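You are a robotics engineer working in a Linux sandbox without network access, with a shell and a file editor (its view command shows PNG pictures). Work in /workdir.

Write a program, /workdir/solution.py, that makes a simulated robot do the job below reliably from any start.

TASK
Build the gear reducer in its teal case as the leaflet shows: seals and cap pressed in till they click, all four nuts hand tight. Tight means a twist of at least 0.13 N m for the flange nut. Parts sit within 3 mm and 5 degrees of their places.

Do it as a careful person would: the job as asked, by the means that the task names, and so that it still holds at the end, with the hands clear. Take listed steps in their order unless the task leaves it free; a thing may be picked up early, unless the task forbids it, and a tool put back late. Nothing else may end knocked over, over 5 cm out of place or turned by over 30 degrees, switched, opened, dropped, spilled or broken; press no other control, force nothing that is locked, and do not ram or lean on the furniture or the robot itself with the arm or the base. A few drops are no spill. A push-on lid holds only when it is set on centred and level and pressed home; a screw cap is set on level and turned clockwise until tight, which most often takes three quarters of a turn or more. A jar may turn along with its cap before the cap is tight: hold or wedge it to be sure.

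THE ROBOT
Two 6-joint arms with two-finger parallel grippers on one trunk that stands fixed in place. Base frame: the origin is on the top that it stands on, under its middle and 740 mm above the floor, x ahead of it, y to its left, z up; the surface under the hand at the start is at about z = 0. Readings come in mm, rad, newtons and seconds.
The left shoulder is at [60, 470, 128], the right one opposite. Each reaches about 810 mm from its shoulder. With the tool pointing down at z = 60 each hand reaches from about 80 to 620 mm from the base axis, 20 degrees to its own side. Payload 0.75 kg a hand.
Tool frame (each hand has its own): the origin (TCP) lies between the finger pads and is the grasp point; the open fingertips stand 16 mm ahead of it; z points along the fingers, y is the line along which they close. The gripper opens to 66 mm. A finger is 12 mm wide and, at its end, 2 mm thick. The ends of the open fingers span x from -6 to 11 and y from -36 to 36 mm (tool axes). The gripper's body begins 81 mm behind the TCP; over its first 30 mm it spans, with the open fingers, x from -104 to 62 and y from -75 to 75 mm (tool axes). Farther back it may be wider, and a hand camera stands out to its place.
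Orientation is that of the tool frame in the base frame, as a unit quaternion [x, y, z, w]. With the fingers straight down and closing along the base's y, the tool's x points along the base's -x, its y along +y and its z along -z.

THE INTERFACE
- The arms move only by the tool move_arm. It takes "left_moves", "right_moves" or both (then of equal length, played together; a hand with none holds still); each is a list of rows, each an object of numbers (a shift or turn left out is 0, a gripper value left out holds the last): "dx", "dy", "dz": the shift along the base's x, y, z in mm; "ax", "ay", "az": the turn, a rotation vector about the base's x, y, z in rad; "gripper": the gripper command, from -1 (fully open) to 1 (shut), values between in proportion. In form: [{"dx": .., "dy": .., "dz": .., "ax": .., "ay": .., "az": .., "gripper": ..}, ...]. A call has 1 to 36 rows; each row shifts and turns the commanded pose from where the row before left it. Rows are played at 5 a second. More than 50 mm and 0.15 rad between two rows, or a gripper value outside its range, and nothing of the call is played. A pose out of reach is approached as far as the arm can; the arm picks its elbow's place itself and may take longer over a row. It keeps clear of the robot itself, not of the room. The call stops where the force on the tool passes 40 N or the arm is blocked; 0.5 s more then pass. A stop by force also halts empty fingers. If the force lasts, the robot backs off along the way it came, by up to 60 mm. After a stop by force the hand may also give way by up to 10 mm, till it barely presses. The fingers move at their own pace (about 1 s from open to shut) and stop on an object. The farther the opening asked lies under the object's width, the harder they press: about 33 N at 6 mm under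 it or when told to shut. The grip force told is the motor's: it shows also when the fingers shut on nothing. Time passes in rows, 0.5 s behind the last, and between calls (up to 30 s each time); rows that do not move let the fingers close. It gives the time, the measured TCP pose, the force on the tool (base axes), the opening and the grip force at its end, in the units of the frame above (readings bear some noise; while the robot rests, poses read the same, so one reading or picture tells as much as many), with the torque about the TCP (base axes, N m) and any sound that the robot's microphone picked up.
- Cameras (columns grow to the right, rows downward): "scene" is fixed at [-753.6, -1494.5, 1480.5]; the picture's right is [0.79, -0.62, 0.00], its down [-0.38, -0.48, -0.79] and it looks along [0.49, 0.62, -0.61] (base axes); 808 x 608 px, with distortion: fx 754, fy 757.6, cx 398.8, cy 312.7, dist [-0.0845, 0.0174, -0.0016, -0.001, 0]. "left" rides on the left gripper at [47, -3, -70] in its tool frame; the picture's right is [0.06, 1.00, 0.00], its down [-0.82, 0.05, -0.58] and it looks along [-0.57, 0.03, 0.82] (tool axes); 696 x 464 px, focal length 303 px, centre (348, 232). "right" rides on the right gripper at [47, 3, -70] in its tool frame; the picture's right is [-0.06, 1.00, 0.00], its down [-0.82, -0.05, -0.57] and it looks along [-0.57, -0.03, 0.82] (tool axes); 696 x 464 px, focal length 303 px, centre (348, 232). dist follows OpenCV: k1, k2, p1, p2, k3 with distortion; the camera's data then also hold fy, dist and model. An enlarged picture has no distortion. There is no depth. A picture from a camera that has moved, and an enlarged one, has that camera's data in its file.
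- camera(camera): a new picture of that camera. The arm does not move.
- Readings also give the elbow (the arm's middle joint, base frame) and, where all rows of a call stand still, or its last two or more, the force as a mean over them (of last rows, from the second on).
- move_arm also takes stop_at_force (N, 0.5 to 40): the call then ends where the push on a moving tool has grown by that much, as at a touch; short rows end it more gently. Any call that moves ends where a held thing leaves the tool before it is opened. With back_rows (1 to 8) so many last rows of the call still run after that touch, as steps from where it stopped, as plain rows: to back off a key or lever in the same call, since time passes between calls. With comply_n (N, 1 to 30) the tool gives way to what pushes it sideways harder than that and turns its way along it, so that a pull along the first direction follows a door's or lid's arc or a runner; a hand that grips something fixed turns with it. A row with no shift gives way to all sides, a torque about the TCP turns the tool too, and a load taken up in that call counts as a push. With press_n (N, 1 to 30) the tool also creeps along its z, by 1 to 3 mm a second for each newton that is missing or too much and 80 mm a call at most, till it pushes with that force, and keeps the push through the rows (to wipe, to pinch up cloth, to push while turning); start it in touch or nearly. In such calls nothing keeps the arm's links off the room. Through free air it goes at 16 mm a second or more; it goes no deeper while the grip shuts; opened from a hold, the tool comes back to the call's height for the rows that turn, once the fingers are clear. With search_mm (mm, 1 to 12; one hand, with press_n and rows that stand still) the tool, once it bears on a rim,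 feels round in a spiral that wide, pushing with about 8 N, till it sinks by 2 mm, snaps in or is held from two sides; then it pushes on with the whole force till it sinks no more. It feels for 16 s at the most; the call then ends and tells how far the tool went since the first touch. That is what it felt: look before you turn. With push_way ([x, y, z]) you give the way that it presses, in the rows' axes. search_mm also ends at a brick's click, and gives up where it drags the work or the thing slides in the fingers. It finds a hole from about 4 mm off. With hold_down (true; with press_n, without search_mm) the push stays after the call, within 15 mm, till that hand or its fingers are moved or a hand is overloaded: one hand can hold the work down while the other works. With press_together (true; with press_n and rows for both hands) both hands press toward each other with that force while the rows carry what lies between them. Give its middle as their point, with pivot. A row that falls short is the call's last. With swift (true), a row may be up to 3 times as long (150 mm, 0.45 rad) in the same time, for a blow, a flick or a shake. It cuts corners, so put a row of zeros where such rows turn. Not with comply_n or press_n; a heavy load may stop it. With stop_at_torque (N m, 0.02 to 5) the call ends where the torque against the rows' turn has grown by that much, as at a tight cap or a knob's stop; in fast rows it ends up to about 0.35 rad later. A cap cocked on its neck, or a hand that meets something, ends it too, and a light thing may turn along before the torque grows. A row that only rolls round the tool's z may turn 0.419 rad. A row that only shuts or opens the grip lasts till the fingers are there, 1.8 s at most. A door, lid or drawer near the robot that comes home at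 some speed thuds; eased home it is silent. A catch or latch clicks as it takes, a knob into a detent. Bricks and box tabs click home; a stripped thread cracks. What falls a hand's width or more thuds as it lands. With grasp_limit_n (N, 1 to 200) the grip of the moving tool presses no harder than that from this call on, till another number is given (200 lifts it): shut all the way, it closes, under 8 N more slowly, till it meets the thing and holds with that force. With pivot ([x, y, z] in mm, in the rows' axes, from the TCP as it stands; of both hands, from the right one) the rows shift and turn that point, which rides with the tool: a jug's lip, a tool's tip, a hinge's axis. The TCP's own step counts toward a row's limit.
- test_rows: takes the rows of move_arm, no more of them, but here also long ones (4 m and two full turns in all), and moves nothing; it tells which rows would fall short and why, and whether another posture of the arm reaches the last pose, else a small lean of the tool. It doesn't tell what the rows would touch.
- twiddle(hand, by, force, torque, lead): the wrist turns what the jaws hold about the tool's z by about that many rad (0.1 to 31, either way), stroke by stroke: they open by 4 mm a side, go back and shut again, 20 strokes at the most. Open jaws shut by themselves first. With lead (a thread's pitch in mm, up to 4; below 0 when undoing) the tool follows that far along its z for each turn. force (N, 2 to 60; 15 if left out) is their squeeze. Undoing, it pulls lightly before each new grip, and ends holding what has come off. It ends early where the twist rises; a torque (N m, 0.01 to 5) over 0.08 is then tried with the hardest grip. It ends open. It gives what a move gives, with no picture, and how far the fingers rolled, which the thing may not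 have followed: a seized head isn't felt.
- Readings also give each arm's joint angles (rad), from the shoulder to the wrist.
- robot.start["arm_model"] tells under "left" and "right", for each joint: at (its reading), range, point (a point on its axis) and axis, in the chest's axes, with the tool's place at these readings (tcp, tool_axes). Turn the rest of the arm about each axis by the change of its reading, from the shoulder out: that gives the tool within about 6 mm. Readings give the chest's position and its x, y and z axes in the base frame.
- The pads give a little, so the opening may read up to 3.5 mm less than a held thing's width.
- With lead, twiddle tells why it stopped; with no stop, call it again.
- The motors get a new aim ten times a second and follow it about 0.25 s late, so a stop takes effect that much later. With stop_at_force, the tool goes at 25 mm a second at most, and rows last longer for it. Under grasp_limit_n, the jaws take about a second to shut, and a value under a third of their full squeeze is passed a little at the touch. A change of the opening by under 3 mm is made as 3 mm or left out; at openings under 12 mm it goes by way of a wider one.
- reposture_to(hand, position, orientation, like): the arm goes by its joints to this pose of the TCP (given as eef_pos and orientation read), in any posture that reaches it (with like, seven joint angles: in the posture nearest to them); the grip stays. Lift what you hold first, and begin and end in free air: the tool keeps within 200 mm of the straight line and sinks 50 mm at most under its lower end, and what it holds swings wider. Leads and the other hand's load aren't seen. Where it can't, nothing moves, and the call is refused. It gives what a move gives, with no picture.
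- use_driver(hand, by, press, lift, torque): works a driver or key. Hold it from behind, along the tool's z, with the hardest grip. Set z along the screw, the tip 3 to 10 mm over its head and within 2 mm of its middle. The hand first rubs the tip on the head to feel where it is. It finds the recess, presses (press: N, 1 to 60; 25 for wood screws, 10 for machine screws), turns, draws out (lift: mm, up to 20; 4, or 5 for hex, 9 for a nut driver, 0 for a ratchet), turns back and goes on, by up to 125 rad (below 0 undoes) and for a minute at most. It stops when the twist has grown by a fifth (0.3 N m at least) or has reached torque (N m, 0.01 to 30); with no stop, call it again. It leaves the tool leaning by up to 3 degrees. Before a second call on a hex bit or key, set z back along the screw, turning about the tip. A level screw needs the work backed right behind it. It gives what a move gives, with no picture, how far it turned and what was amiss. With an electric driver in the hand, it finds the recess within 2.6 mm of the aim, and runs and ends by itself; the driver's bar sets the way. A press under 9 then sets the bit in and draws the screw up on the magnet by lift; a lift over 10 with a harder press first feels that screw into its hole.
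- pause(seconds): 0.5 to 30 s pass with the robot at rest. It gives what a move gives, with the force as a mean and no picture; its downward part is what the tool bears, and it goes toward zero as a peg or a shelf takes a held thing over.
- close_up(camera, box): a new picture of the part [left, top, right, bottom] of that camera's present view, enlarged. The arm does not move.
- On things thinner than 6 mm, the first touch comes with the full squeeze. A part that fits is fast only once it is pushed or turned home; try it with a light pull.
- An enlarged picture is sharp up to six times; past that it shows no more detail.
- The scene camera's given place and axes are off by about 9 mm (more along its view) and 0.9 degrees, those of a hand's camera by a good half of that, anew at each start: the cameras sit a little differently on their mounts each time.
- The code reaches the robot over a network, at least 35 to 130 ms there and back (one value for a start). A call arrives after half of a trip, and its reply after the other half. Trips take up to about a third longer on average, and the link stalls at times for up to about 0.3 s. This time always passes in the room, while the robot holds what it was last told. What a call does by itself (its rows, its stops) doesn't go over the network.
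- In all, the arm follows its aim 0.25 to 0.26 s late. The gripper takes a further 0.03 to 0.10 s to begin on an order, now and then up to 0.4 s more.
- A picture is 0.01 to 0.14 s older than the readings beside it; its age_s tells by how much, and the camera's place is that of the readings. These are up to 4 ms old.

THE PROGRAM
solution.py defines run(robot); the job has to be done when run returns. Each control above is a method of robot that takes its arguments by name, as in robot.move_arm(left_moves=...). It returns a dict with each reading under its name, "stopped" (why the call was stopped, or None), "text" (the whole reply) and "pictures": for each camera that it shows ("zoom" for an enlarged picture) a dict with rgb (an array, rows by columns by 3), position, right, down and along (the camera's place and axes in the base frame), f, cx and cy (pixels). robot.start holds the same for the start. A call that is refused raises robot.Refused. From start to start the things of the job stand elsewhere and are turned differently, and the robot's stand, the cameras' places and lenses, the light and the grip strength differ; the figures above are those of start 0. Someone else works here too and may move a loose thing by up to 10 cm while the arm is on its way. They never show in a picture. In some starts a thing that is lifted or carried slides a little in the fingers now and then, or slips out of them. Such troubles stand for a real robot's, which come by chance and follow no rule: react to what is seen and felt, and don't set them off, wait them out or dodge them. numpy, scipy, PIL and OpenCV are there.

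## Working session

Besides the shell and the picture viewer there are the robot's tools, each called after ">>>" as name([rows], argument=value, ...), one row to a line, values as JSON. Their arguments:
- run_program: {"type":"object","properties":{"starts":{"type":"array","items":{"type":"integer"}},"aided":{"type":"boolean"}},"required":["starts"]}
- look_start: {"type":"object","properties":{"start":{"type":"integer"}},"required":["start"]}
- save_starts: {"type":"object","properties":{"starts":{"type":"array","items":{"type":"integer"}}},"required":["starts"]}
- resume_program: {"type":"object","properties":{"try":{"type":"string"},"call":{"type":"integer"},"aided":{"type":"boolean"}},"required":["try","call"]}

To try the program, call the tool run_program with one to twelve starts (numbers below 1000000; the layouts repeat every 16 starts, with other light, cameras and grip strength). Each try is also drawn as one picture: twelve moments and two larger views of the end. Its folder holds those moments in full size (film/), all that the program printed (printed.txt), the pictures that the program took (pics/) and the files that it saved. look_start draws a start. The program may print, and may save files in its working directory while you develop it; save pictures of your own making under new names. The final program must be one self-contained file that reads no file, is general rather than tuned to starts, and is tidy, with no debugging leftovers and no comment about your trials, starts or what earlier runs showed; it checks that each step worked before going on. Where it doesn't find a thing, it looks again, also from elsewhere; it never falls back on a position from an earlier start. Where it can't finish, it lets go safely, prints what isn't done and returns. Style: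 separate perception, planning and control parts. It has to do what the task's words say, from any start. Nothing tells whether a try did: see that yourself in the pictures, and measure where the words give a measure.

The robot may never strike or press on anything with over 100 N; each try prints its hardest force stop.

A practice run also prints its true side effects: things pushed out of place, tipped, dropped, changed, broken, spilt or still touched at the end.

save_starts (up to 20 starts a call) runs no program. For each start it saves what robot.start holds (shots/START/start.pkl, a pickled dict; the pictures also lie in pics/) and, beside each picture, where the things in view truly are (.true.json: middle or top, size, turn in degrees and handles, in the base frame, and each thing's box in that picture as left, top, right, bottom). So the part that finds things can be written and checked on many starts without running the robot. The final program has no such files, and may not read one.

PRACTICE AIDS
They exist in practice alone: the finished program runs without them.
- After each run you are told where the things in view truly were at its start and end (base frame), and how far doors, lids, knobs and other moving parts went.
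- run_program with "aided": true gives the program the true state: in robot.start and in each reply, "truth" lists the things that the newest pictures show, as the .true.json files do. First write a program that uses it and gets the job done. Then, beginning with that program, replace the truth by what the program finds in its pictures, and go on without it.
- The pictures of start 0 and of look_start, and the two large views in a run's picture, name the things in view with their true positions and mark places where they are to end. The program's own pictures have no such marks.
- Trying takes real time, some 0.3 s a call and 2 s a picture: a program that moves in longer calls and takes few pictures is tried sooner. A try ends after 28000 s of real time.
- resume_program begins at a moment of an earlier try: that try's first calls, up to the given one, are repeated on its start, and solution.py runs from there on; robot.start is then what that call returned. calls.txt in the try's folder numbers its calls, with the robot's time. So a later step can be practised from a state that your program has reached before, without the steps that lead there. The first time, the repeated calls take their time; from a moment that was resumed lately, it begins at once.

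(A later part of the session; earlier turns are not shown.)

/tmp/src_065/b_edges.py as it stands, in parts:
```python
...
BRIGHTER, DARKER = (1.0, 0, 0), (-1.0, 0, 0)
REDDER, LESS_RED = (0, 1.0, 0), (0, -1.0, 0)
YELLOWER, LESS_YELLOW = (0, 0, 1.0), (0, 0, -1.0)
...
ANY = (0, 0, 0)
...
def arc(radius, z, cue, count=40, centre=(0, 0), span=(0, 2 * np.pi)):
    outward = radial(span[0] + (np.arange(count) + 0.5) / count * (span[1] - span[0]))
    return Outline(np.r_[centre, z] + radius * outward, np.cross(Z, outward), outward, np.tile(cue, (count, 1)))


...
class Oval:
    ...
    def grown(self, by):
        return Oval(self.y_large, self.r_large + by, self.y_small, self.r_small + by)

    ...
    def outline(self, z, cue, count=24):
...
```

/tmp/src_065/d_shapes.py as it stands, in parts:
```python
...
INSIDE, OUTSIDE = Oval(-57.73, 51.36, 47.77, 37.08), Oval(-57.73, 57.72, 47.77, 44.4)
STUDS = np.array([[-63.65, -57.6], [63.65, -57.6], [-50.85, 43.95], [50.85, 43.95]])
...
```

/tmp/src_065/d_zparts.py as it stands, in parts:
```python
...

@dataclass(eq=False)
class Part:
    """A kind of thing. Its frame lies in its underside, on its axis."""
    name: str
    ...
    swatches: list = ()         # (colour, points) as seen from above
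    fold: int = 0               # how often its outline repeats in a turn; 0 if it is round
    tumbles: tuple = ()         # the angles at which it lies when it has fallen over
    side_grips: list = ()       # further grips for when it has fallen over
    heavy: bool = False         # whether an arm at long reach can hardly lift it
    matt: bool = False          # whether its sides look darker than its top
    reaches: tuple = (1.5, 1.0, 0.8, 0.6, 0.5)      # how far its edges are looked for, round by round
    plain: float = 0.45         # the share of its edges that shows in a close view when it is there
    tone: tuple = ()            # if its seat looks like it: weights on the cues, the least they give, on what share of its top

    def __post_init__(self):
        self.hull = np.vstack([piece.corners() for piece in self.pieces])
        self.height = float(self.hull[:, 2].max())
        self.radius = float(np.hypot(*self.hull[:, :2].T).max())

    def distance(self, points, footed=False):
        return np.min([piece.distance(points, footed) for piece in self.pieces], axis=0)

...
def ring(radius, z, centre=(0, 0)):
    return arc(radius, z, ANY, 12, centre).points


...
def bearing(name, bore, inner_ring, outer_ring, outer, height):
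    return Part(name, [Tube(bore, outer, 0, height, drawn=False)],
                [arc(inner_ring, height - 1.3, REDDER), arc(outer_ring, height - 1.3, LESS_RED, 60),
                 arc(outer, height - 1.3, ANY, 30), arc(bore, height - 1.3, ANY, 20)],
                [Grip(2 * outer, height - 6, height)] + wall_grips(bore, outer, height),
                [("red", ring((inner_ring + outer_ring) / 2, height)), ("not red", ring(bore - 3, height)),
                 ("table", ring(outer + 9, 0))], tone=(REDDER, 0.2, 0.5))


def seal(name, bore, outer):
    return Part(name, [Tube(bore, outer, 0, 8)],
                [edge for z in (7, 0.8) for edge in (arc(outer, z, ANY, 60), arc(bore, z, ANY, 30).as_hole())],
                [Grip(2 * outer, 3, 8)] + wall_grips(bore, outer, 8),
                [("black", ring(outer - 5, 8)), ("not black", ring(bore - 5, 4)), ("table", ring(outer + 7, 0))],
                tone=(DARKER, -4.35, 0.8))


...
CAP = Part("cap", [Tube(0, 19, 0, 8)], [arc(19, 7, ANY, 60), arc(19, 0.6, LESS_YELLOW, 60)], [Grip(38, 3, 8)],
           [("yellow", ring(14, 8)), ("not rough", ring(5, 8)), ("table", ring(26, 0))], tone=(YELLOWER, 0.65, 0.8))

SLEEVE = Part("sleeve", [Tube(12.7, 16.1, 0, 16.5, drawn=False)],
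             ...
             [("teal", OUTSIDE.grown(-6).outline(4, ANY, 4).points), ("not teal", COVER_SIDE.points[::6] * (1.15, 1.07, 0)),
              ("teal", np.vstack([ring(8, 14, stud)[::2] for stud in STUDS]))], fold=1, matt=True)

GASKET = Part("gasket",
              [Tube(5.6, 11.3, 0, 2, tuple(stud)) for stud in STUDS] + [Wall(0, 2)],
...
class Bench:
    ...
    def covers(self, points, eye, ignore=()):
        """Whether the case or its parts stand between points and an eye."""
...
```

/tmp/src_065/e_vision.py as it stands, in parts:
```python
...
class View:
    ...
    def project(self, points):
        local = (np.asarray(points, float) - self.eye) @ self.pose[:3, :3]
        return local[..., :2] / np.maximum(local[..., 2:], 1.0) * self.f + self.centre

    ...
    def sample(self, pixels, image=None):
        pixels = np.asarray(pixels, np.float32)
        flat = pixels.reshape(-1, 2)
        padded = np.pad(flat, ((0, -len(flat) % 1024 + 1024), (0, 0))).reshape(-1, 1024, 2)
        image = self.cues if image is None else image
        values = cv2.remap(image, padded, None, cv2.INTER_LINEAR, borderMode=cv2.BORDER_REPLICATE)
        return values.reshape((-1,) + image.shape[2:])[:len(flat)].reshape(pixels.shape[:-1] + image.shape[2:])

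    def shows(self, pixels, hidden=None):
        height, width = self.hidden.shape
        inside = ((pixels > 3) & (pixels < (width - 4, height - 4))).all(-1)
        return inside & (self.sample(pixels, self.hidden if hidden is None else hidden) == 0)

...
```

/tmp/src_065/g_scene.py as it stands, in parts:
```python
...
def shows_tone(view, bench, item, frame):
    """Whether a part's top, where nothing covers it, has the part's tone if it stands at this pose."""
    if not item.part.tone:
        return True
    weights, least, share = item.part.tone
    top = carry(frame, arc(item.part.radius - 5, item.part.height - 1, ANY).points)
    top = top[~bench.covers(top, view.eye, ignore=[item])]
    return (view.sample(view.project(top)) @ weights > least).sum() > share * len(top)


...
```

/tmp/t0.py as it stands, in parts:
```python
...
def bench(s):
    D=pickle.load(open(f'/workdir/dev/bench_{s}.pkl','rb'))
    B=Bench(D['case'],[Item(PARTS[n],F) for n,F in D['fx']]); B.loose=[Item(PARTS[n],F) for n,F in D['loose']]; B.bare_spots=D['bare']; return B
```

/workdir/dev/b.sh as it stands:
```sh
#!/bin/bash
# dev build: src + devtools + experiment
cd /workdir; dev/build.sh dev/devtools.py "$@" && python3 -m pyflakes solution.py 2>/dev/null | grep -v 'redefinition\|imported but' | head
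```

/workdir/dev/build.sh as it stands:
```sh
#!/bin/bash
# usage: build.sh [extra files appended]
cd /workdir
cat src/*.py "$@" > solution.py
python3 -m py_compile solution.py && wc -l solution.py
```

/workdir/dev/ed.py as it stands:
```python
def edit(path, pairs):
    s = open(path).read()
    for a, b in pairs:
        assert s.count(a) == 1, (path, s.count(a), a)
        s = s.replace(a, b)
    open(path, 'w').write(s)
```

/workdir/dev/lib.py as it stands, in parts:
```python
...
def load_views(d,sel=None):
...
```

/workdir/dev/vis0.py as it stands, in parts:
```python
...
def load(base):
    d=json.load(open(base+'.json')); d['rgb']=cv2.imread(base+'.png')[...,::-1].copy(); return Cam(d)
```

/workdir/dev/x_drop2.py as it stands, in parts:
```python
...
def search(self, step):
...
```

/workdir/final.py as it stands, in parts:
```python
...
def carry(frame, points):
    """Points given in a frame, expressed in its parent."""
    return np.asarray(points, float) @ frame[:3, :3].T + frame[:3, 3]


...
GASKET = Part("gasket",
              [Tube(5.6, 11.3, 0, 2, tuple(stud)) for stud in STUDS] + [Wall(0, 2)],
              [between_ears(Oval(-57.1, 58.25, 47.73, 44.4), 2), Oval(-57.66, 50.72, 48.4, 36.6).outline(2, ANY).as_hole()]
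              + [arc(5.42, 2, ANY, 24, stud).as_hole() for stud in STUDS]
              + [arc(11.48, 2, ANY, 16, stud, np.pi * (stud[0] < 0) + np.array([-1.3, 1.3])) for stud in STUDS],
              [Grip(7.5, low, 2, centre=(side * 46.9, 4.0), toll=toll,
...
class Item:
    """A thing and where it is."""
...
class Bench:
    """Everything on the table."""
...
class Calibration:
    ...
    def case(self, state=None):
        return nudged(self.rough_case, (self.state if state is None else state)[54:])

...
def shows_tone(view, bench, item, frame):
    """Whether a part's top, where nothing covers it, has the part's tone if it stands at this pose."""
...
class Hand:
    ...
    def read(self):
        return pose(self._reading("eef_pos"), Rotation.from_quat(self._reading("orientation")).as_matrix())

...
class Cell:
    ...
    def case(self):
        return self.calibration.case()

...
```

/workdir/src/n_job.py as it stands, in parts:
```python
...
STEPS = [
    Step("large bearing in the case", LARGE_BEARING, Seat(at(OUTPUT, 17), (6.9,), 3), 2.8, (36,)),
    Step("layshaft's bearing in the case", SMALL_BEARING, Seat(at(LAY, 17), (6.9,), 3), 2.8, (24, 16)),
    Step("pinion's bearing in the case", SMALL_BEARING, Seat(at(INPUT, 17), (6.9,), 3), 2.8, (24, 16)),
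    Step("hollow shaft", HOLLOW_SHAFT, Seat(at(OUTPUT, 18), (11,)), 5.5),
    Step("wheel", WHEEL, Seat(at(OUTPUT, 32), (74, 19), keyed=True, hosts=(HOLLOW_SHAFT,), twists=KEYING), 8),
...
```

```bash
cd /workdir; cat > /tmp/e1.py <<'EOF'
exec(open('/workdir/dev/ed.py').read())
edit('src/d_zparts.py', [
('''@dataclass(eq=False)
class Part:
''', '''@dataclass(frozen=True, eq=False)
class Tone:
    """What tells a part from its empty seat: at this share of some points, the weighted cues give at least so much."""
    points: np.ndarray
    weights: tuple
    least: float
    share: float


@dataclass(eq=False)
class Part:
'''),
('''    tone: tuple = ()            # if its seat looks like it: weights on the cues, the least they give, on what share of its top
''', '''    tone: Tone = None           # if its seat has edges like its own
'''),
('''("table", ring(outer + 9, 0))], tone=(REDDER, 0.2, 0.5))''', '''("table", ring(outer + 9, 0))], tone=Tone(arc(outer - 5, height - 1, ANY).points, REDDER, 0.2, 0.5))'''),
('''tone=(DARKER, -4.35, 0.8))''', '''tone=Tone(arc(outer - 5, 7, ANY).points, DARKER, -4.35, 0.8))'''),
('''("table", ring(26, 0))], tone=(YELLOWER, 0.65, 0.8))''', '''("table", ring(26, 0))],
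           tone=Tone(arc(14, 7, ANY).points, YELLOWER, 0.65, 0.8))'''),
('''for stud in STUDS]))], fold=1, matt=True)

CASE =''', '''for stud in STUDS]))], fold=1, matt=True,
              tone=Tone(OUTSIDE.grown(-3.3).outline(2, ANY, 10).points, GREENER, 0.35, 0.5))

CASE ='''),
])
edit('src/g_scene.py', [
('''    if not item.part.tone:
        return True
    weights, least, share = item.part.tone
    top = carry(frame, arc(item.part.radius - 5, item.part.height - 1, ANY).points)
    top = top[~bench.covers(top, view.eye, ignore=[item])]
    return (view.sample(view.project(top)) @ weights > least).sum() > share * len(top)
''', '''    tone = item.part.tone
    if tone is None:
        return True
    top = carry(frame, tone.points)
    pixels = view.project(top[~bench.covers(top, view.eye, ignore=[item])])
    pixels = pixels[view.shows(pixels)]
    return len(pixels) > 0 and (view.sample(pixels) @ tone.weights > tone.least).mean() > tone.share
'''),
])
EOF
grep -n "REDDER\b.*=\|YELLOWER.*=\|DARKER.*=" src/b_edges.py src/d_shapes.py src/e_vision.py | head; grep -n "def shows" -A8 src/e_vision.py; grep -n "def sample" -A10 src/e_vision.py; cat dev/resume.txt; ls dev; ls runs | tail -14
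```

```text
src/b_edges.py:8:BRIGHTER, DARKER = (1.0, 0, 0), (-1.0, 0, 0)
src/b_edges.py:9:REDDER, LESS_RED = (0, 1.0, 0), (0, -1.0, 0)
src/b_edges.py:10:YELLOWER, LESS_YELLOW = (0, 0, 1.0), (0, 0, -1.0)
48:    def shows(self, pixels, hidden=None):
49-        height, width = self.hidden.shape
50-        inside = ((pixels > 3) & (pixels < (width - 4, height - 4))).all(-1)
51-        return inside & (self.sample(pixels, self.hidden if hidden is None else hidden) == 0)
52-
53-    def hide(self, points, margin=3):
54-        """Marks the hull of these points as covered by something near."""
55-        points = points[self.depth(points) > 5]
56-        if len(points) > 2:
40:    def sample(self, pixels, image=None):
41-        pixels = np.asarray(pixels, np.float32)
42-        flat = pixels.reshape(-1, 2)
43-        padded = np.pad(flat, ((0, -len(flat) % 1024 + 1024), (0, 0))).reshape(-1, 1024, 2)
44-        image = self.cues if image is None else image
45-        values = cv2.remap(image, padded, None, cv2.INTER_LINEAR, borderMode=cv2.BORDER_REPLICATE)
46-        return values.reshape((-1,) + image.shape[2:])[:len(flat)].reshape(pixels.shape[:-1] + image.shape[2:])
47-
48-    def shows(self, pixels, hidden=None):
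49-        height, width = self.hidden.shape
50-        inside = ((pixels > 3) & (pixels < (width - 4, height - 4))).all(-1)
/workdir/runs/051_start1009/ck_420.pkl
/workdir/runs/051_start1013/ck_80.pkl
__pycache__
an_id.py
an_id2.py
an_id3.py
an_id4.py
an_play.py
an_play2.py
an_settle.py
an_step.py
an_step2.py
an_step3.py
b.sh
bench_16.pkl
bench_17.pkl
bench_18.pkl
bench_19.pkl
bench_20.pkl
bench_21.pkl
bench_22.pkl
bench_23.pkl
bench_24.pkl
bench_26.pkl
bench_27.pkl
bench_28.pkl
blib.py
build.sh
cal1.pkl
cal3.pkl
cal6.pkl
case_g.pkl
casefit.py
devtools.py
ed.py
err1.pkl
err1.py
err2.py
err3.pkl
err4.py
exp1.py
exp2.py
exp3.py
exp4.py
exp5.py
exp6.py
exp7.py
exp_body.py
exp_id.py
exp_mast.py
exp_nut.py
exp_parts.py
exp_pinch.py
exp_play.py
exp_reach.py
exp_settle.py
exp_step.py
final.py
k.sh
lib.py
mont.py
multi.py
n.sh
nutviews.pkl
rect.py
refine.py
resume.txt
short.py
show.py
showlog.py
t_at.py
t_berth.py
t_bias.py
t_brush.py
t_c53.py
t_cal.py
t_case.py
t_chart.py
t_cling.py
t_cling2.py
t_col.py
t_col2.py
t_col3.py
t_col4.py
t_cover.py
t_crop.py
t_dbg.py
t_drop.py
t_finger.py
t_first.py
t_gask.py
t_heavy.py
t_inh.py
t_inh2.py
t_inh3.py
t_insp.py
t_key.py
t_key2.py
t_key3.py
t_lean.py
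t_ly.py
t_mast.py
t_nut.py
t_nut2.py
t_nut3.py
t_nut4.py
t_plan.py
t_self.py
t_sight.py
t_stray.py
t_stray2.py
t_surv.py
t_v.py
t_wheel.py
t_wheel2.py
t_wheel3.py
t_wheel4.py
t_wk.py
t_zerr.py
tri.py
truth.py
vis0.py
x_drop.py
x_drop2.py
xlib.py
063_start1039
064_start1039
065_start1040
065_start1041
065_start1042
065_start1043
065_start1044
065_start1045
065_start1046
065_start1047
065_start1048
065_start1049
065_start1051
065_start1055
```

```bash
cd /workdir; cat dev/devtools.py; grep -n "gasket\|BEGIN\|STEP" runs/065_start1047/notes.txt | head -40; ls runs/065_start1047 | head -40
```

```text
# ---- development only
import pickle, time, sys, traceback, os
np.set_printoptions(precision=2, suppress=True, linewidth=200)
DEV = dict(pics=0, tag='', cell=None, calls=0, t0=time.time(), T={})
PARTS = {v.name: v for v in list(globals().values()) if isinstance(v, Part)}
NAMES={'small ball bearing':SMALL_BEARING,'large ball bearing':LARGE_BEARING,'small oil seal':SMALL_SEAL,'large oil seal':LARGE_SEAL,'blind cap':CAP,'spacer sleeve':SLEEVE,'hollow output shaft':HOLLOW_SHAFT,'input pinion shaft':PINION,'layshaft gear':LAYSHAFT,'bronze output wheel':WHEEL,'green gasket':GASKET,'gear case cover':COVER,'flange nut':NUT}
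def note(*words):
    if words == (None,): return
    cell = DEV['cell']
    with open('notes.txt', 'a') as f:
        print('%4.0f %4.0f c%d p%d' % (time.time() - DEV['t0'], cell.link.readings['clock'] if cell else 0, DEV['calls'], DEV['pics']), *words, file=f)
def deg(d): return np.r_[d[:3], np.degrees(d[3:])]
def thin(view):
    return dict(jpg=cv2.imencode('.jpg', view.rgb, [1, 97, cv2.IMWRITE_JPEG_SAMPLING_FACTOR, cv2.IMWRITE_JPEG_SAMPLING_FACTOR_444])[1], f=view.f, centre=view.centre, read=view.read, pose=view.pose, side=view.side, tool_read=view.tool_read, tool=view.tool, opening=view.opening)
_look, _init, _fit_shape = Hand._view, Cell.__init__, fit_shape
def look(self, *a, **k):
    view = _look(self, *a, **k); view.number = DEV['pics']
    with open('views.pkl', 'ab') as f:
        pickle.dump(dict(thin(view), wide=view.rgb.shape[1] > 1000, n=DEV['pics'], tag=DEV['tag'], case=self.calibration.case(), state=self.calibration.state, truth=DEV.get('truth')), f)
    return view
def fit_shape(views, shape, *a, **k):
    fit = _fit_shape(views, shape, *a, **k)
    for view in views if isinstance(views, list) else [views]:
        if hasattr(view, 'number'):
            with open('fits.pkl', 'ab') as f:
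                pickle.dump((view.number, getattr(shape, 'name', 'case'), fit.matched, fit.share, fit.pose, view.project(seen_outline(view, shape, fit.pose).points).astype(np.float32)), f)
    return fit
_move = Link.move
def call(self, **k):
    stopped = _move(self, **k); r = self.readings; DEV['calls'] += 1
    with open('replies.txt', 'a') as f:
        print('#%d' % DEV['calls'], {a: (len(b) if 'moves' in a else b) for a, b in k.items()}, '\n', '\n'.join(l for l in r['text'].split('\n') if not l.startswith('truth')), file=f)
    extra = [l for l in r['text'].split('\n') if l.strip() and not l.startswith(('clock', 'left_', 'right_', 'chest', 'left joints', 'right joints', 'truth', 'stops so far', 'stopped in'))]
    if extra or stopped: note('  >>', stopped, ' | '.join(extra)[:400])
    DEV['now'] = r.get('truth')
    return stopped
def picture(self, camera, box=None):
    reply = self.robot.camera(camera=camera) if box is None else self.robot.close_up(camera=camera, box=box)
    DEV['calls'] += 1; DEV['pics'] += 1; DEV['now'] = DEV['truth'] = reply.get('truth')
    for t in DEV['truth'] or []: DEV['T'][(t['name'], tuple(t['centre']))] = t
    return reply["pictures"][camera if box is None else "zoom"]
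def init(self, robot):
    _init(self, robot); DEV['cell'] = self
Hand._view, Link.move, Link.picture, Cell.__init__ = look, call, picture, init
def tell(part=None, within=110):
    near = DEV['cell'].case[:3, 3]
    if not DEV.get('now'): return
    note('TRUTH', '; '.join('%s %s t%s y%s z%s' % (t['name'], (np.array(t['centre'][:2]) - near[:2]).round(), t['tilt'], t['yaw'], t['foot_top_z']) for t in DEV['now'] or [] if (part is None or NAMES.get(t['name']) is part) and length(np.array(t['centre'][:2]) - near[:2]) < within))
class Saver(pickle.Pickler):
    def persistent_id(self, o):
        if isinstance(o, Part): return ('part', o.name)
        if isinstance(o, Link): return ('link',)
        if isinstance(o, Step): return ('step', [s.name for s in STEPS].index(o.name))
        if isinstance(o, Grip): return next(('grip', p.name, i) for p in PARTS.values() for i, g in enumerate([*p.grips, *p.side_grips]) if g is o)
class Loader(pickle.Unpickler):
    def persistent_load(self, k): return self.link if k[0] == 'link' else STEPS[k[1]] if k[0] == 'step' else PARTS[k[1]] if k[0] == 'part' else [*PARTS[k[1]].grips, *PARTS[k[1]].side_grips][k[2]]
    def find_class(self, m, n): return globals()[n] if n in globals() and not m.startswith('numpy') else super().find_class(m, n)
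def checkpoint(state, name=''):
    import types; m = types.ModuleType(__name__); m.__dict__.update(globals()); sys.modules[__name__] = m
    with open('ck_%d.pkl' % DEV['calls'], 'wb') as f: Saver(f).dump((state, DEV['cell'], DEV['calls'], DEV['pics'], DEV['cell'].link.readings['clock']))
    note('CHECKPOINT', name, DEV['calls'])
def restore(robot):
    if robot.start['clock'] < 0.5: return None
    options = []
    for path in open('/workdir/dev/resume.txt').read().split():
        with open(path, 'rb') as f:
            loader = Loader(f); loader.link = Link(robot); options.append(loader.load())
    state, DEV['cell'], DEV['calls'], DEV['pics'], clock = min(options, key=lambda o: abs(o[4] - robot.start['clock']))
    for h in DEV['cell'].hands.values(): h.__dict__.setdefault('sag', np.zeros(6))
    state.__dict__.setdefault('misses', [])
    note('RESUMED', clock, robot.start['clock']); return state
def begin(job):
    DEV['tag'] = job.todo[0].name; checkpoint(job, job.todo[0].name)
    if job.todo[0].name == STOP: raise Hopeless('dev stop')
STOP = None
def run(robot):
    job = restore(robot)
    if job is None: DEV['tag'] = 'round'; job = Job(robot)
    try: job.build()
    except (Trouble, Hopeless) as reason:
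        note('GAVE UP', repr(reason)); print('Stopped:', reason, job.todo[0].name)
    except Exception:
        note('CRASH', traceback.format_exc()); print('crash', job.todo[0].name)
    else: note('BUILT'); print('built')
    pickle.dump((job.cell.calibration.state, job.cell.calibration.covariance, job.cell.calibration.rough_case), open('cal.pkl', 'wb'))
    job.stand_clear()
19: 264   76 c80 p44 STOCK [('cover', [473.0, 262.0, -1.0], [0.98, 0.85]), ('gasket', [304.0, 356.0, 10.0], [1.0, 0.96]), ('wheel', [305.0, 167.0, -0.0], [0.94, 0.7]), ('cap', [271.0, -348.0, 1.0], [1.0, 0.76]), ('large bearing', [336.0, -258.0, -0.0], [0.99, 0.96]), ('large bearing', [229.0, -155.0, -1.0], [0.98, 0.93]), ('small bearing', [60.0, -294.0, -1.0], [1.0, 0.96]), ('small bearing', [282.0, -423.0, -1.0], [1.0, 0.94]), ('small bearing', [78.0, -150.0, -1.0], [0.99, 0.92]), ('small bearing', [404.0, -204.0, -1.0], [0.99, 0.92]), ('large seal', [556.0, -458.0, -0.0], [0.97, 0.84]), ('small seal', [256.0, -278.0, -1.0], [0.98, 0.92]), ('layshaft', [431.0, -327.0, 0.0], [0.86, 0.77]), ('hollow shaft', [278.0, -55.0, -1.0], [0.93, 0.8]), ('input pinion', [337.0, -349.0, -0.0], [0.89, 0.8]), ('sleeve', [517.0, 57.0, -1.0], [0.82, 0.8]), ('nut', [145.0, -220.0, 0.0], [0.98, 0.78]), ('nut', [214.0, 175.0, -0.0], [0.96, 0.77]), ('nut', [244.0, 61.0, 0.0], [0.93, 0.83]), ('nut', [126.0, -66.0, 0.0], [0.93, 0.75])]
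210: 812  529 c390 p130 CHECKPOINT gasket 390
211: 812  529 c390 p130 PLAN gasket [303.93 356.04  10.29] left 0 [  8.     0.   -97.25 -97.25] 23 True
212: 817  538 c394 p131 sight gasket 0.91 [ 0.04  0.47 -1.24 -0.23 -0.1   0.02]
213: 819  540 c397 p132 sight gasket 0.93 [ 0.16  0.41 -0.15  0.   -0.06  0.01]
220: 835  562 c412 p136 INSPECT gasket 0.62 152 [ 0.02 -0.42  0.34 -0.1   0.26 -0.1 ]
cal.pkl
calls.txt
ck_1011.pkl
ck_1116.pkl
ck_112.pkl
ck_139.pkl
ck_172.pkl
ck_203.pkl
ck_256.pkl
ck_311.pkl
ck_348.pkl
ck_390.pkl
ck_412.pkl
ck_441.pkl
ck_485.pkl
ck_529.pkl
ck_559.pkl
ck_602.pkl
ck_652.pkl
ck_695.pkl
ck_80.pkl
ck_805.pkl
film
film.png
fits.pkl
notes.txt
pics
printed.txt
replies.txt
solution.py
views.pkl
```

```bash
cd /workdir; python /tmp/e1.py && python - <<'EOF'
exec(open('/workdir/dev/ed.py').read())
edit('src/b_edges.py', [('''YELLOWER, LESS_YELLOW = (0, 0, 1.0), (0, 0, -1.0)
''','''YELLOWER, LESS_YELLOW = (0, 0, 1.0), (0, 0, -1.0)
GREENER = (0, -1.0, 1.0)
''')])
EOF
dev/b.sh; sed -n 210,224p runs/065_start1047/notes.txt | cut -c1-200
cat > /tmp/g2.py <<'EOF'
exec(open('/workdir/dev/lib.py').read())
import re,pickle
for d in sys.argv[1:]:
    K={}
    for l in open(f'/workdir/runs/{d}/notes.txt'):
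        m=re.search(r' p(\d+) INSPECT (gasket) ([0-9.]+) (\d+) \[(.*)\]',l)
        if m: K[int(m.group(1))]=float(m.group(3))
    F={}
    with open(f'/workdir/runs/{d}/fits.pkl','rb') as f:
        while True:
            try: e=pickle.load(f)
            except EOFError: break
            if e[0] in K and abs(e[3]-K[e[0]])<0.006: F[e[0]]=e[4]
    for v in load_views(d,lambda e:e['n'] in K):
        n=v.e['n']; case=v.e['case']
        B=Bench(case,[]); B.fitted=[Item(s.part,case@s.seat.pose) for s in STEPS[:9]]; it=B.fitted[-1]
        top=carry(F[n],GASKET.tone.points); px=v.project(top[~B.covers(top,v.eye,ignore=[it])]); px=px[v.shows(px)]
        s=v.sample(px)@GASKET.tone.weights
        print(d[-4:],K[n],len(px),np.percentile(s,[10,50,90]).round(2),(s>0.35).mean().round(2),shows_tone(v,B,it,F[n]),flush=True)
EOF
ls -d runs/065_* runs/058_* runs/056_* | xargs -n1 basename | xargs -P 6 -n 3 python /tmp/g2.py; nproc
```

```text
3056 solution.py
 812  529 c390 p130 CHECKPOINT gasket 390
 812  529 c390 p130 PLAN gasket [303.93 356.04  10.29] left 0 [  8.     0.   -97.25 -97.25] 23 True
 817  538 c394 p131 sight gasket 0.91 [ 0.04  0.47 -1.24 -0.23 -0.1   0.02]
 819  540 c397 p132 sight gasket 0.93 [ 0.16  0.41 -0.15  0.   -0.06  0.01]
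 820  544 c400 p132 at grasp [-0.31  0.28 -0.24 -0.25 -0.03 -0.04]
 822  546 c402 p132 pinch 0.3 7.5 1.8
 822  546 c402 p132 gripped 7.5 7.5
 824  548 c404 p133 in hand 0.38 56 [-0.71 -0.64 -0.04  0.12  1.19 -0.58] [-0.7  -0.64 -0.84  0.17  1.27 -0.63]
 829  555 c406 p134 in hand 0.16 20 [  0.62  -2.84   1.67  -0.2  -31.61   0.9 ] [ -0.08  -3.48   0.83   0.13 -30.34   0.33]
 833  562 c411 p135 case seen 0.59 468 [-0.48  0.16 -1.22 -0.06  0.28  0.21]
 835  562 c412 p136 INSPECT gasket 0.62 152 [ 0.02 -0.42  0.34 -0.1   0.26 -0.1 ]
 835  562 c412 p136 CHECKPOINT cover 412
 835  562 c412 p136 PLAN cover [473.49 262.2   -1.35] left 0.0 [ 12.   0. -90. -90.] 31 True
 838  567 c415 p137 sight cover 0.74 [ 0.31  0.92 -0.23 -0.19 -0.06 -0.05]
 840  570 c418 p138 sight cover 0.73 [ 0.03 -0.13 -0.47 -0.07 -0.08 -0.06]
1016 0.68 39 [0.7  0.74 0.79] 0.97 True
1022 0.76 38 [0.67 0.72 0.75] 1.0 True
1025 0.74 37 [0.68 0.73 0.77] 1.0 True
1031 0.85 38 [0.72 0.77 0.8 ] 1.0 True
1028 0.79 37 [0.71 0.75 0.8 ] 1.0 True
1019 0.84 36 [0.71 0.75 0.79] 1.0 True
1017 0.82 36 [0.71 0.75 0.8 ] 1.0 True
1032 0.76 38 [0.7  0.74 0.79] 0.95 True
1026 0.82 37 [0.72 0.76 0.8 ] 1.0 True
1023 0.8 38 [0.74 0.79 0.84] 1.0 True
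1029 0.75 37 [0.71 0.76 0.8 ] 1.0 True
1020 0.82 35 [0.68 0.71 0.77] 1.0 True
1018 0.83 37 [0.69 0.73 0.78] 1.0 True
1033 0.75 39 [0.72 0.75 0.79] 1.0 True
1027 0.85 36 [0.68 0.73 0.78] 1.0 True
1024 0.81 36 [0.7  0.74 0.78] 1.0 True
1030 0.85 38 [0.69 0.73 0.77] 1.0 True
1021 0.82 38 [0.69 0.73 0.76] 1.0 True
1034 0.76 37 [0.69 0.73 0.77] 1.0 True
1040 0.84 36 [0.68 0.73 0.77] 0.94 True
1037 0.82 38 [0.66 0.7  0.72] 1.0 True
1043 0.72 38 [0.7  0.73 0.77] 1.0 True
1041 0.69 35 [0.7  0.74 0.78] 1.0 True
1049 0.8 39 [0.7  0.73 0.78] 1.0 True
1046 0.69 37 [0.73 0.76 0.79] 1.0 True
1038 0.83 38 [0.72 0.76 0.8 ] 1.0 True
1044 0.83 38 [0.69 0.73 0.8 ] 0.97 True
1042 0.8 35 [0.73 0.75 0.8 ] 1.0 True
1036 0.84 36 [0.7  0.73 0.77] 1.0 True
1047 0.62 39 [0.   0.1  0.13] 0.0 False
1039 0.76 36 [0.68 0.73 0.77] 1.0 True
1045 0.77 36 [0.74 0.76 0.8 ] 1.0 True
1048 0.73 38 [0.65 0.69 0.74] 0.95 True
1055 0.78 38 [0.7  0.73 0.77] 1.0 True
2
```

```bash
cd /workdir; echo "STOP = 'large bearing in the cover'" > /tmp/stop.py; dev/b.sh /tmp/stop.py; echo /workdir/runs/065_start1047/ck_390.pkl > dev/resume.txt; sed -n 388,393p runs/065_start1047/calls.txt | cut -c1-160
```

```text
3057 solution.py
388 529.3 s move_arm
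389 529.4 s camera
390 529.5 s close_up
391 532.7 s move_arm
392 536.9 s move_arm
393 537.6 s move_arm
```

>>> resume_program(try="065_start1047", call=390)

```text
start 1047: the program ran to its end; ended at 607 s after 61 calls; force stops 0; side effects: none; picture: runs/066_start1047/film.png
truly, at the start (base frame, mm): small ball bearing middle [285.0, -423.0, 6.0], turned 26.0 degrees; small ball bearing middle [65.0, -294.0, 6.0], turned -18.0 degrees; large ball bearing middle [339.0, -259.0, 6.0], turned 11.0 degrees; small ball bearing middle [406.0, -205.0, 6.0], turned -97.0 degrees; small ball bearing middle [82.0, -151.0, 6.0], turned 148.0 degrees; large ball bearing middle [232.0, -156.0, 6.0], turned 159.0 degrees; hollow output shaft middle [280.0, -55.0, 44.0], turned 128.0 degrees; input pinion shaft middle [341.0, -349.0, 52.0], turned 108.0 degrees; layshaft gear middle [434.0, -327.0, 34.0], turned -142.0 degrees; bronze output wheel middle [306.0, 166.0, 13.0], turned -85.0 degrees; spacer sleeve middle [519.0, 57.0, 8.0], turned 85.0 degrees; green gasket middle [305.0, 344.0, 11.0], turned -90.0 degrees; gear case cover middle [475.0, 251.0, 12.0], turned -90.0 degrees; small oil seal middle [259.0, -279.0, 4.0], turned -72.0 degrees; large oil seal middle [559.0, -457.0, 4.0], turned -83.0 degrees; flange nut middle [149.0, -221.0, 6.0], turned 123.0 degrees
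truly, at the end (base frame, mm): small ball bearing middle [65.0, -294.0, 6.0], turned -18.0 degrees; small ball bearing middle [406.0, -205.0, 6.0], turned -97.0 degrees; large ball bearing middle [232.0, -156.0, 6.0], turned 159.0 degrees; hollow output shaft middle [411.0, -70.0, 62.0], turned 118.0 degrees; input pinion shaft middle [410.0, 36.0, 70.0], turned 156.0 degrees; layshaft gear middle [410.0, -12.0, 52.0], turned -95.0 degrees; bronze output wheel middle [410.0, -70.0, 45.0], turned 117.0 degrees; spacer sleeve middle [410.0, -70.0, 66.0], turned 163.0 degrees; green gasket middle [410.0, -24.0, 69.0], turned -90.0 degrees; gear case cover middle [410.0, -23.0, 81.0], turned -90.0 degrees; small oil seal middle [259.0, -279.0, 4.0], turned -72.0 degrees; blind cap middle [274.0, -349.0, 4.0], turned 28.0 degrees; large oil seal middle [559.0, -457.0, 4.0], turned -83.0 degrees; flange nut middle [149.0, -221.0, 6.0], turned 123.0 degrees; flange nut middle [246.0, 60.0, 6.0], turned 119.0 degrees; flange nut middle [129.0, -67.0, 6.0], turned 53.0 degrees
Stopped: dev stop large bearing in the cover
```

```bash
cd /workdir; cut -c1-170 runs/066_start1047/notes.txt | head -40
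```

```text
 312  530 c390 p130 RESUMED 529.3 529.5
 312  530 c390 p130 CHECKPOINT gasket 390
 312  530 c390 p130 PLAN gasket [303.93 356.04  10.29] left 0 [  8.     0.   -97.25 -97.25] 23 True
 316  538 c394 p131 sight gasket 0.9 [ 0.38  0.51 -1.24 -0.22 -0.13  0.02]
 318  540 c397 p132 sight gasket 0.93 [-0.38  0.15 -0.27 -0.02 -0.01  0.  ]
 319  544 c400 p132 at grasp [-0.41  0.09 -0.53 -0.23 -0.03  0.21]
 320  546 c402 p132 pinch 0.3 7.5 0.9
 322  548 c404 p132 pinch 0.3 7.5 1.8
 322  548 c404 p132 gripped 7.5 7.5
 323  550 c406 p133 in hand 0.76 113 [ 0.51 -0.43  0.01 -0.21 -0.07 -0.47] [-0.47 -0.43 -1.5  -0.28 -0.   -0.19]
 328  556 c408 p134 in hand 0.73 109 [ 0.37  0.03  0.84  1.15  0.12 -0.17] [-0.1  -0.39 -0.66  0.87  0.12 -0.37]
 329  556 c409 p135 case seen 0.5 397 [-0.47  0.3   0.49 -0.15 -0.09  0.17]
 330  558 c410 p135    go 53.5 [0. 0.] [-1.41  2.19 53.37  0.01  0.04  0.03] [ 2.2 -3.3  1.1]
 331  558 c411 p136 in hand 0.76 114 [ 0.08 -0.27  0.22  0.01 -0.03  0.01] [-0.02 -0.66 -0.44  0.88  0.09 -0.35]
 331  558 c412 p137 case seen 0.46 370 [-0.9   0.7  -0.97  0.1   0.1   0.08]
 332  560 c413 p137    go 46.5 [0. 0.] [ 0.86 -0.77 47.77 -0.36 -0.21  0.11] [-3.5  4.7 -1. ]
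 333  561 c414 p137    go 43.7 [0. 0.] [ 0.14  0.36 40.94  0.07  0.    0.18] [ 1.  -1.3  0.7]
 333  561 c415 p138 in hand 0.76 115 [-0.23  0.18  0.09  0.05  0.07  0.04] [-0.26 -0.48 -0.36  0.93  0.16 -0.32]
 333  561 c415 p138 centre 0 0.5773987224476432 40.89298207638997
 337  567 c420 p139 case seen 0.63 496 [-0.05  0.07 -0.05 -0.2  -0.01  0.05]
 338  567 c421 p140 INSPECT gasket 0.83 206 [ 0.22 -0.38  0.06 -0.17 -0.16 -0.03]
 338  567 c421 p140 CHECKPOINT cover 421
 338  567 c421 p140 PLAN cover [473.49 262.2   -1.35] left 0.0 [ 12.   0. -90. -90.] 31 True
 341  572 c424 p141 sight cover 0.75 [ 0.46  0.73 -0.28 -0.2  -0.08 -0.08]
 342  574 c427 p142 sight cover 0.71 [-0.28  0.06 -0.48 -0.08 -0.05 -0.02]
 344  578 c430 p142 at grasp [-0.47  0.3  -0.71 -0.02  0.12  0.18]
 346  580 c431 p142 gripped 45.8 45.6
 349  582 c433 p143 in hand 0.65 160 [ 0.18 -0.24 -0.12 -0.13 -0.26  0.16] [ 0.05 -0.25 -0.61 -0.07 -0.08  0.18]
 354  587 c435 p144 in hand 0.68 169 [-0.04 -0.07 -0.22 -0.04 -0.12 -0.15] [ 0.01 -0.32 -0.83 -0.11 -0.19  0.03]
 354  587 c436 p145 case seen 0.0 0 [0. 0. 0. 0. 0. 0.]
 356  589 c437 p145    go 49.5 [0. 0.] [ 0.69  0.92 50.6  -1.23 -1.11  0.2 ] [-4.8  6.3 -5.6]
 357  589 c438 p146 in hand 0.69 172 [-0.3  -0.07  0.27  0.08  0.1   0.14] [-0.29 -0.39 -0.57 -0.03 -0.1   0.17]
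 357  589 c439 p147 case seen 0.0 0 [0. 0. 0. 0. 0. 0.]
 358  591 c440 p147    go 42.5 [0. 0.] [-0.24 -0.02 39.98 -0.79 -0.42  0.06] [-2.7  3.3 -4.9]
 359  592 c441 p147    go 37.5 [0. 0.] [-0.77 -0.75 37.67 -0.39 -0.36 -0.11] [ 1.3 -1.3 -2.2]
 361  594 c442 p147    low 30.0 [0. 0.] [-0.79  0.81 18.73  0.6   0.27 -0.09] [ 1.  -3.1 -4.3] -2.1
 362  596 c443 p147    low 9.5 [0. 0.] [ 0.06  1.03  5.72  0.28  0.27 -0.08] [ 5.5 -8.6 -3.5] -1.3
 365  598 c444 p147    low 2.0 [0. 0.] [-0.01  0.98 -0.48  0.2   0.03 -0.05] [ 7.  -8.7 -3.5] -1.3
 365  598 c444 p147 ENTERED 0
 370  604 c449 p148 case seen 0.62 519 [-0.32  0.61 -0.94  0.08 -0.03  0.06]
```

```bash
cd /workdir; python dev/final.py; cp final.py solution.py; python -m pyflakes solution.py; wc solution.py; sed -n 1,50p solution.py; grep -n "note(\|DEV\|pickle\|open(\|truth" solution.py | head; cp -r src /tmp/src_067; cp solution.py /tmp/final067.py
```

```text
attrs never read set()
undefined set()
2938 lines; longest 152
  2937  16946 141761 solution.py
"""Builds the gear reducer with two soft arms and their hand cameras.

The file has four parts: geometry (frames and the shapes of the parts), perception (pictures to
poses), planning (grasps, reach and routes) and control (motions, skills and the leaflet's steps).
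Lengths are in mm and angles in rad. Poses are 4 x 4 matrices.
"""
from dataclasses import dataclass, replace
from functools import cache
from itertools import islice

import cv2
import numpy as np
from scipy.spatial.transform import Rotation

# ======================================================================================
# GEOMETRY: frames
# ======================================================================================

X, Y, Z = np.eye(3)
TOOL_DOWN = np.diag([-1.0, 1.0, -1.0])
rad = np.radians


def pose(position=(0, 0, 0), axes=np.eye(3)):
    matrix = np.eye(4)
    matrix[:3, :3], matrix[:3, 3] = axes, position
    return matrix


def turn(vector):
    return cv2.Rodrigues(np.asarray(vector, float))[0]


def turn_vector(axes):
    return Rotation.from_matrix(axes).as_rotvec()


def inverse(frame):
    return pose(-frame[:3, :3].T @ frame[:3, 3], frame[:3, :3].T)


def carry(frame, points):
    """Points given in a frame, expressed in its parent."""
    return np.asarray(points, float) @ frame[:3, :3].T + frame[:3, 3]


def nudged(frame, step):
    """A frame shifted by step[:3] and turned about its own origin by step[3:] (parent's axes)."""
    return pose(frame[:3, 3] + step[:3], turn(step[3:]) @ frame[:3, :3])
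python3.13: No module named pyflakes
```

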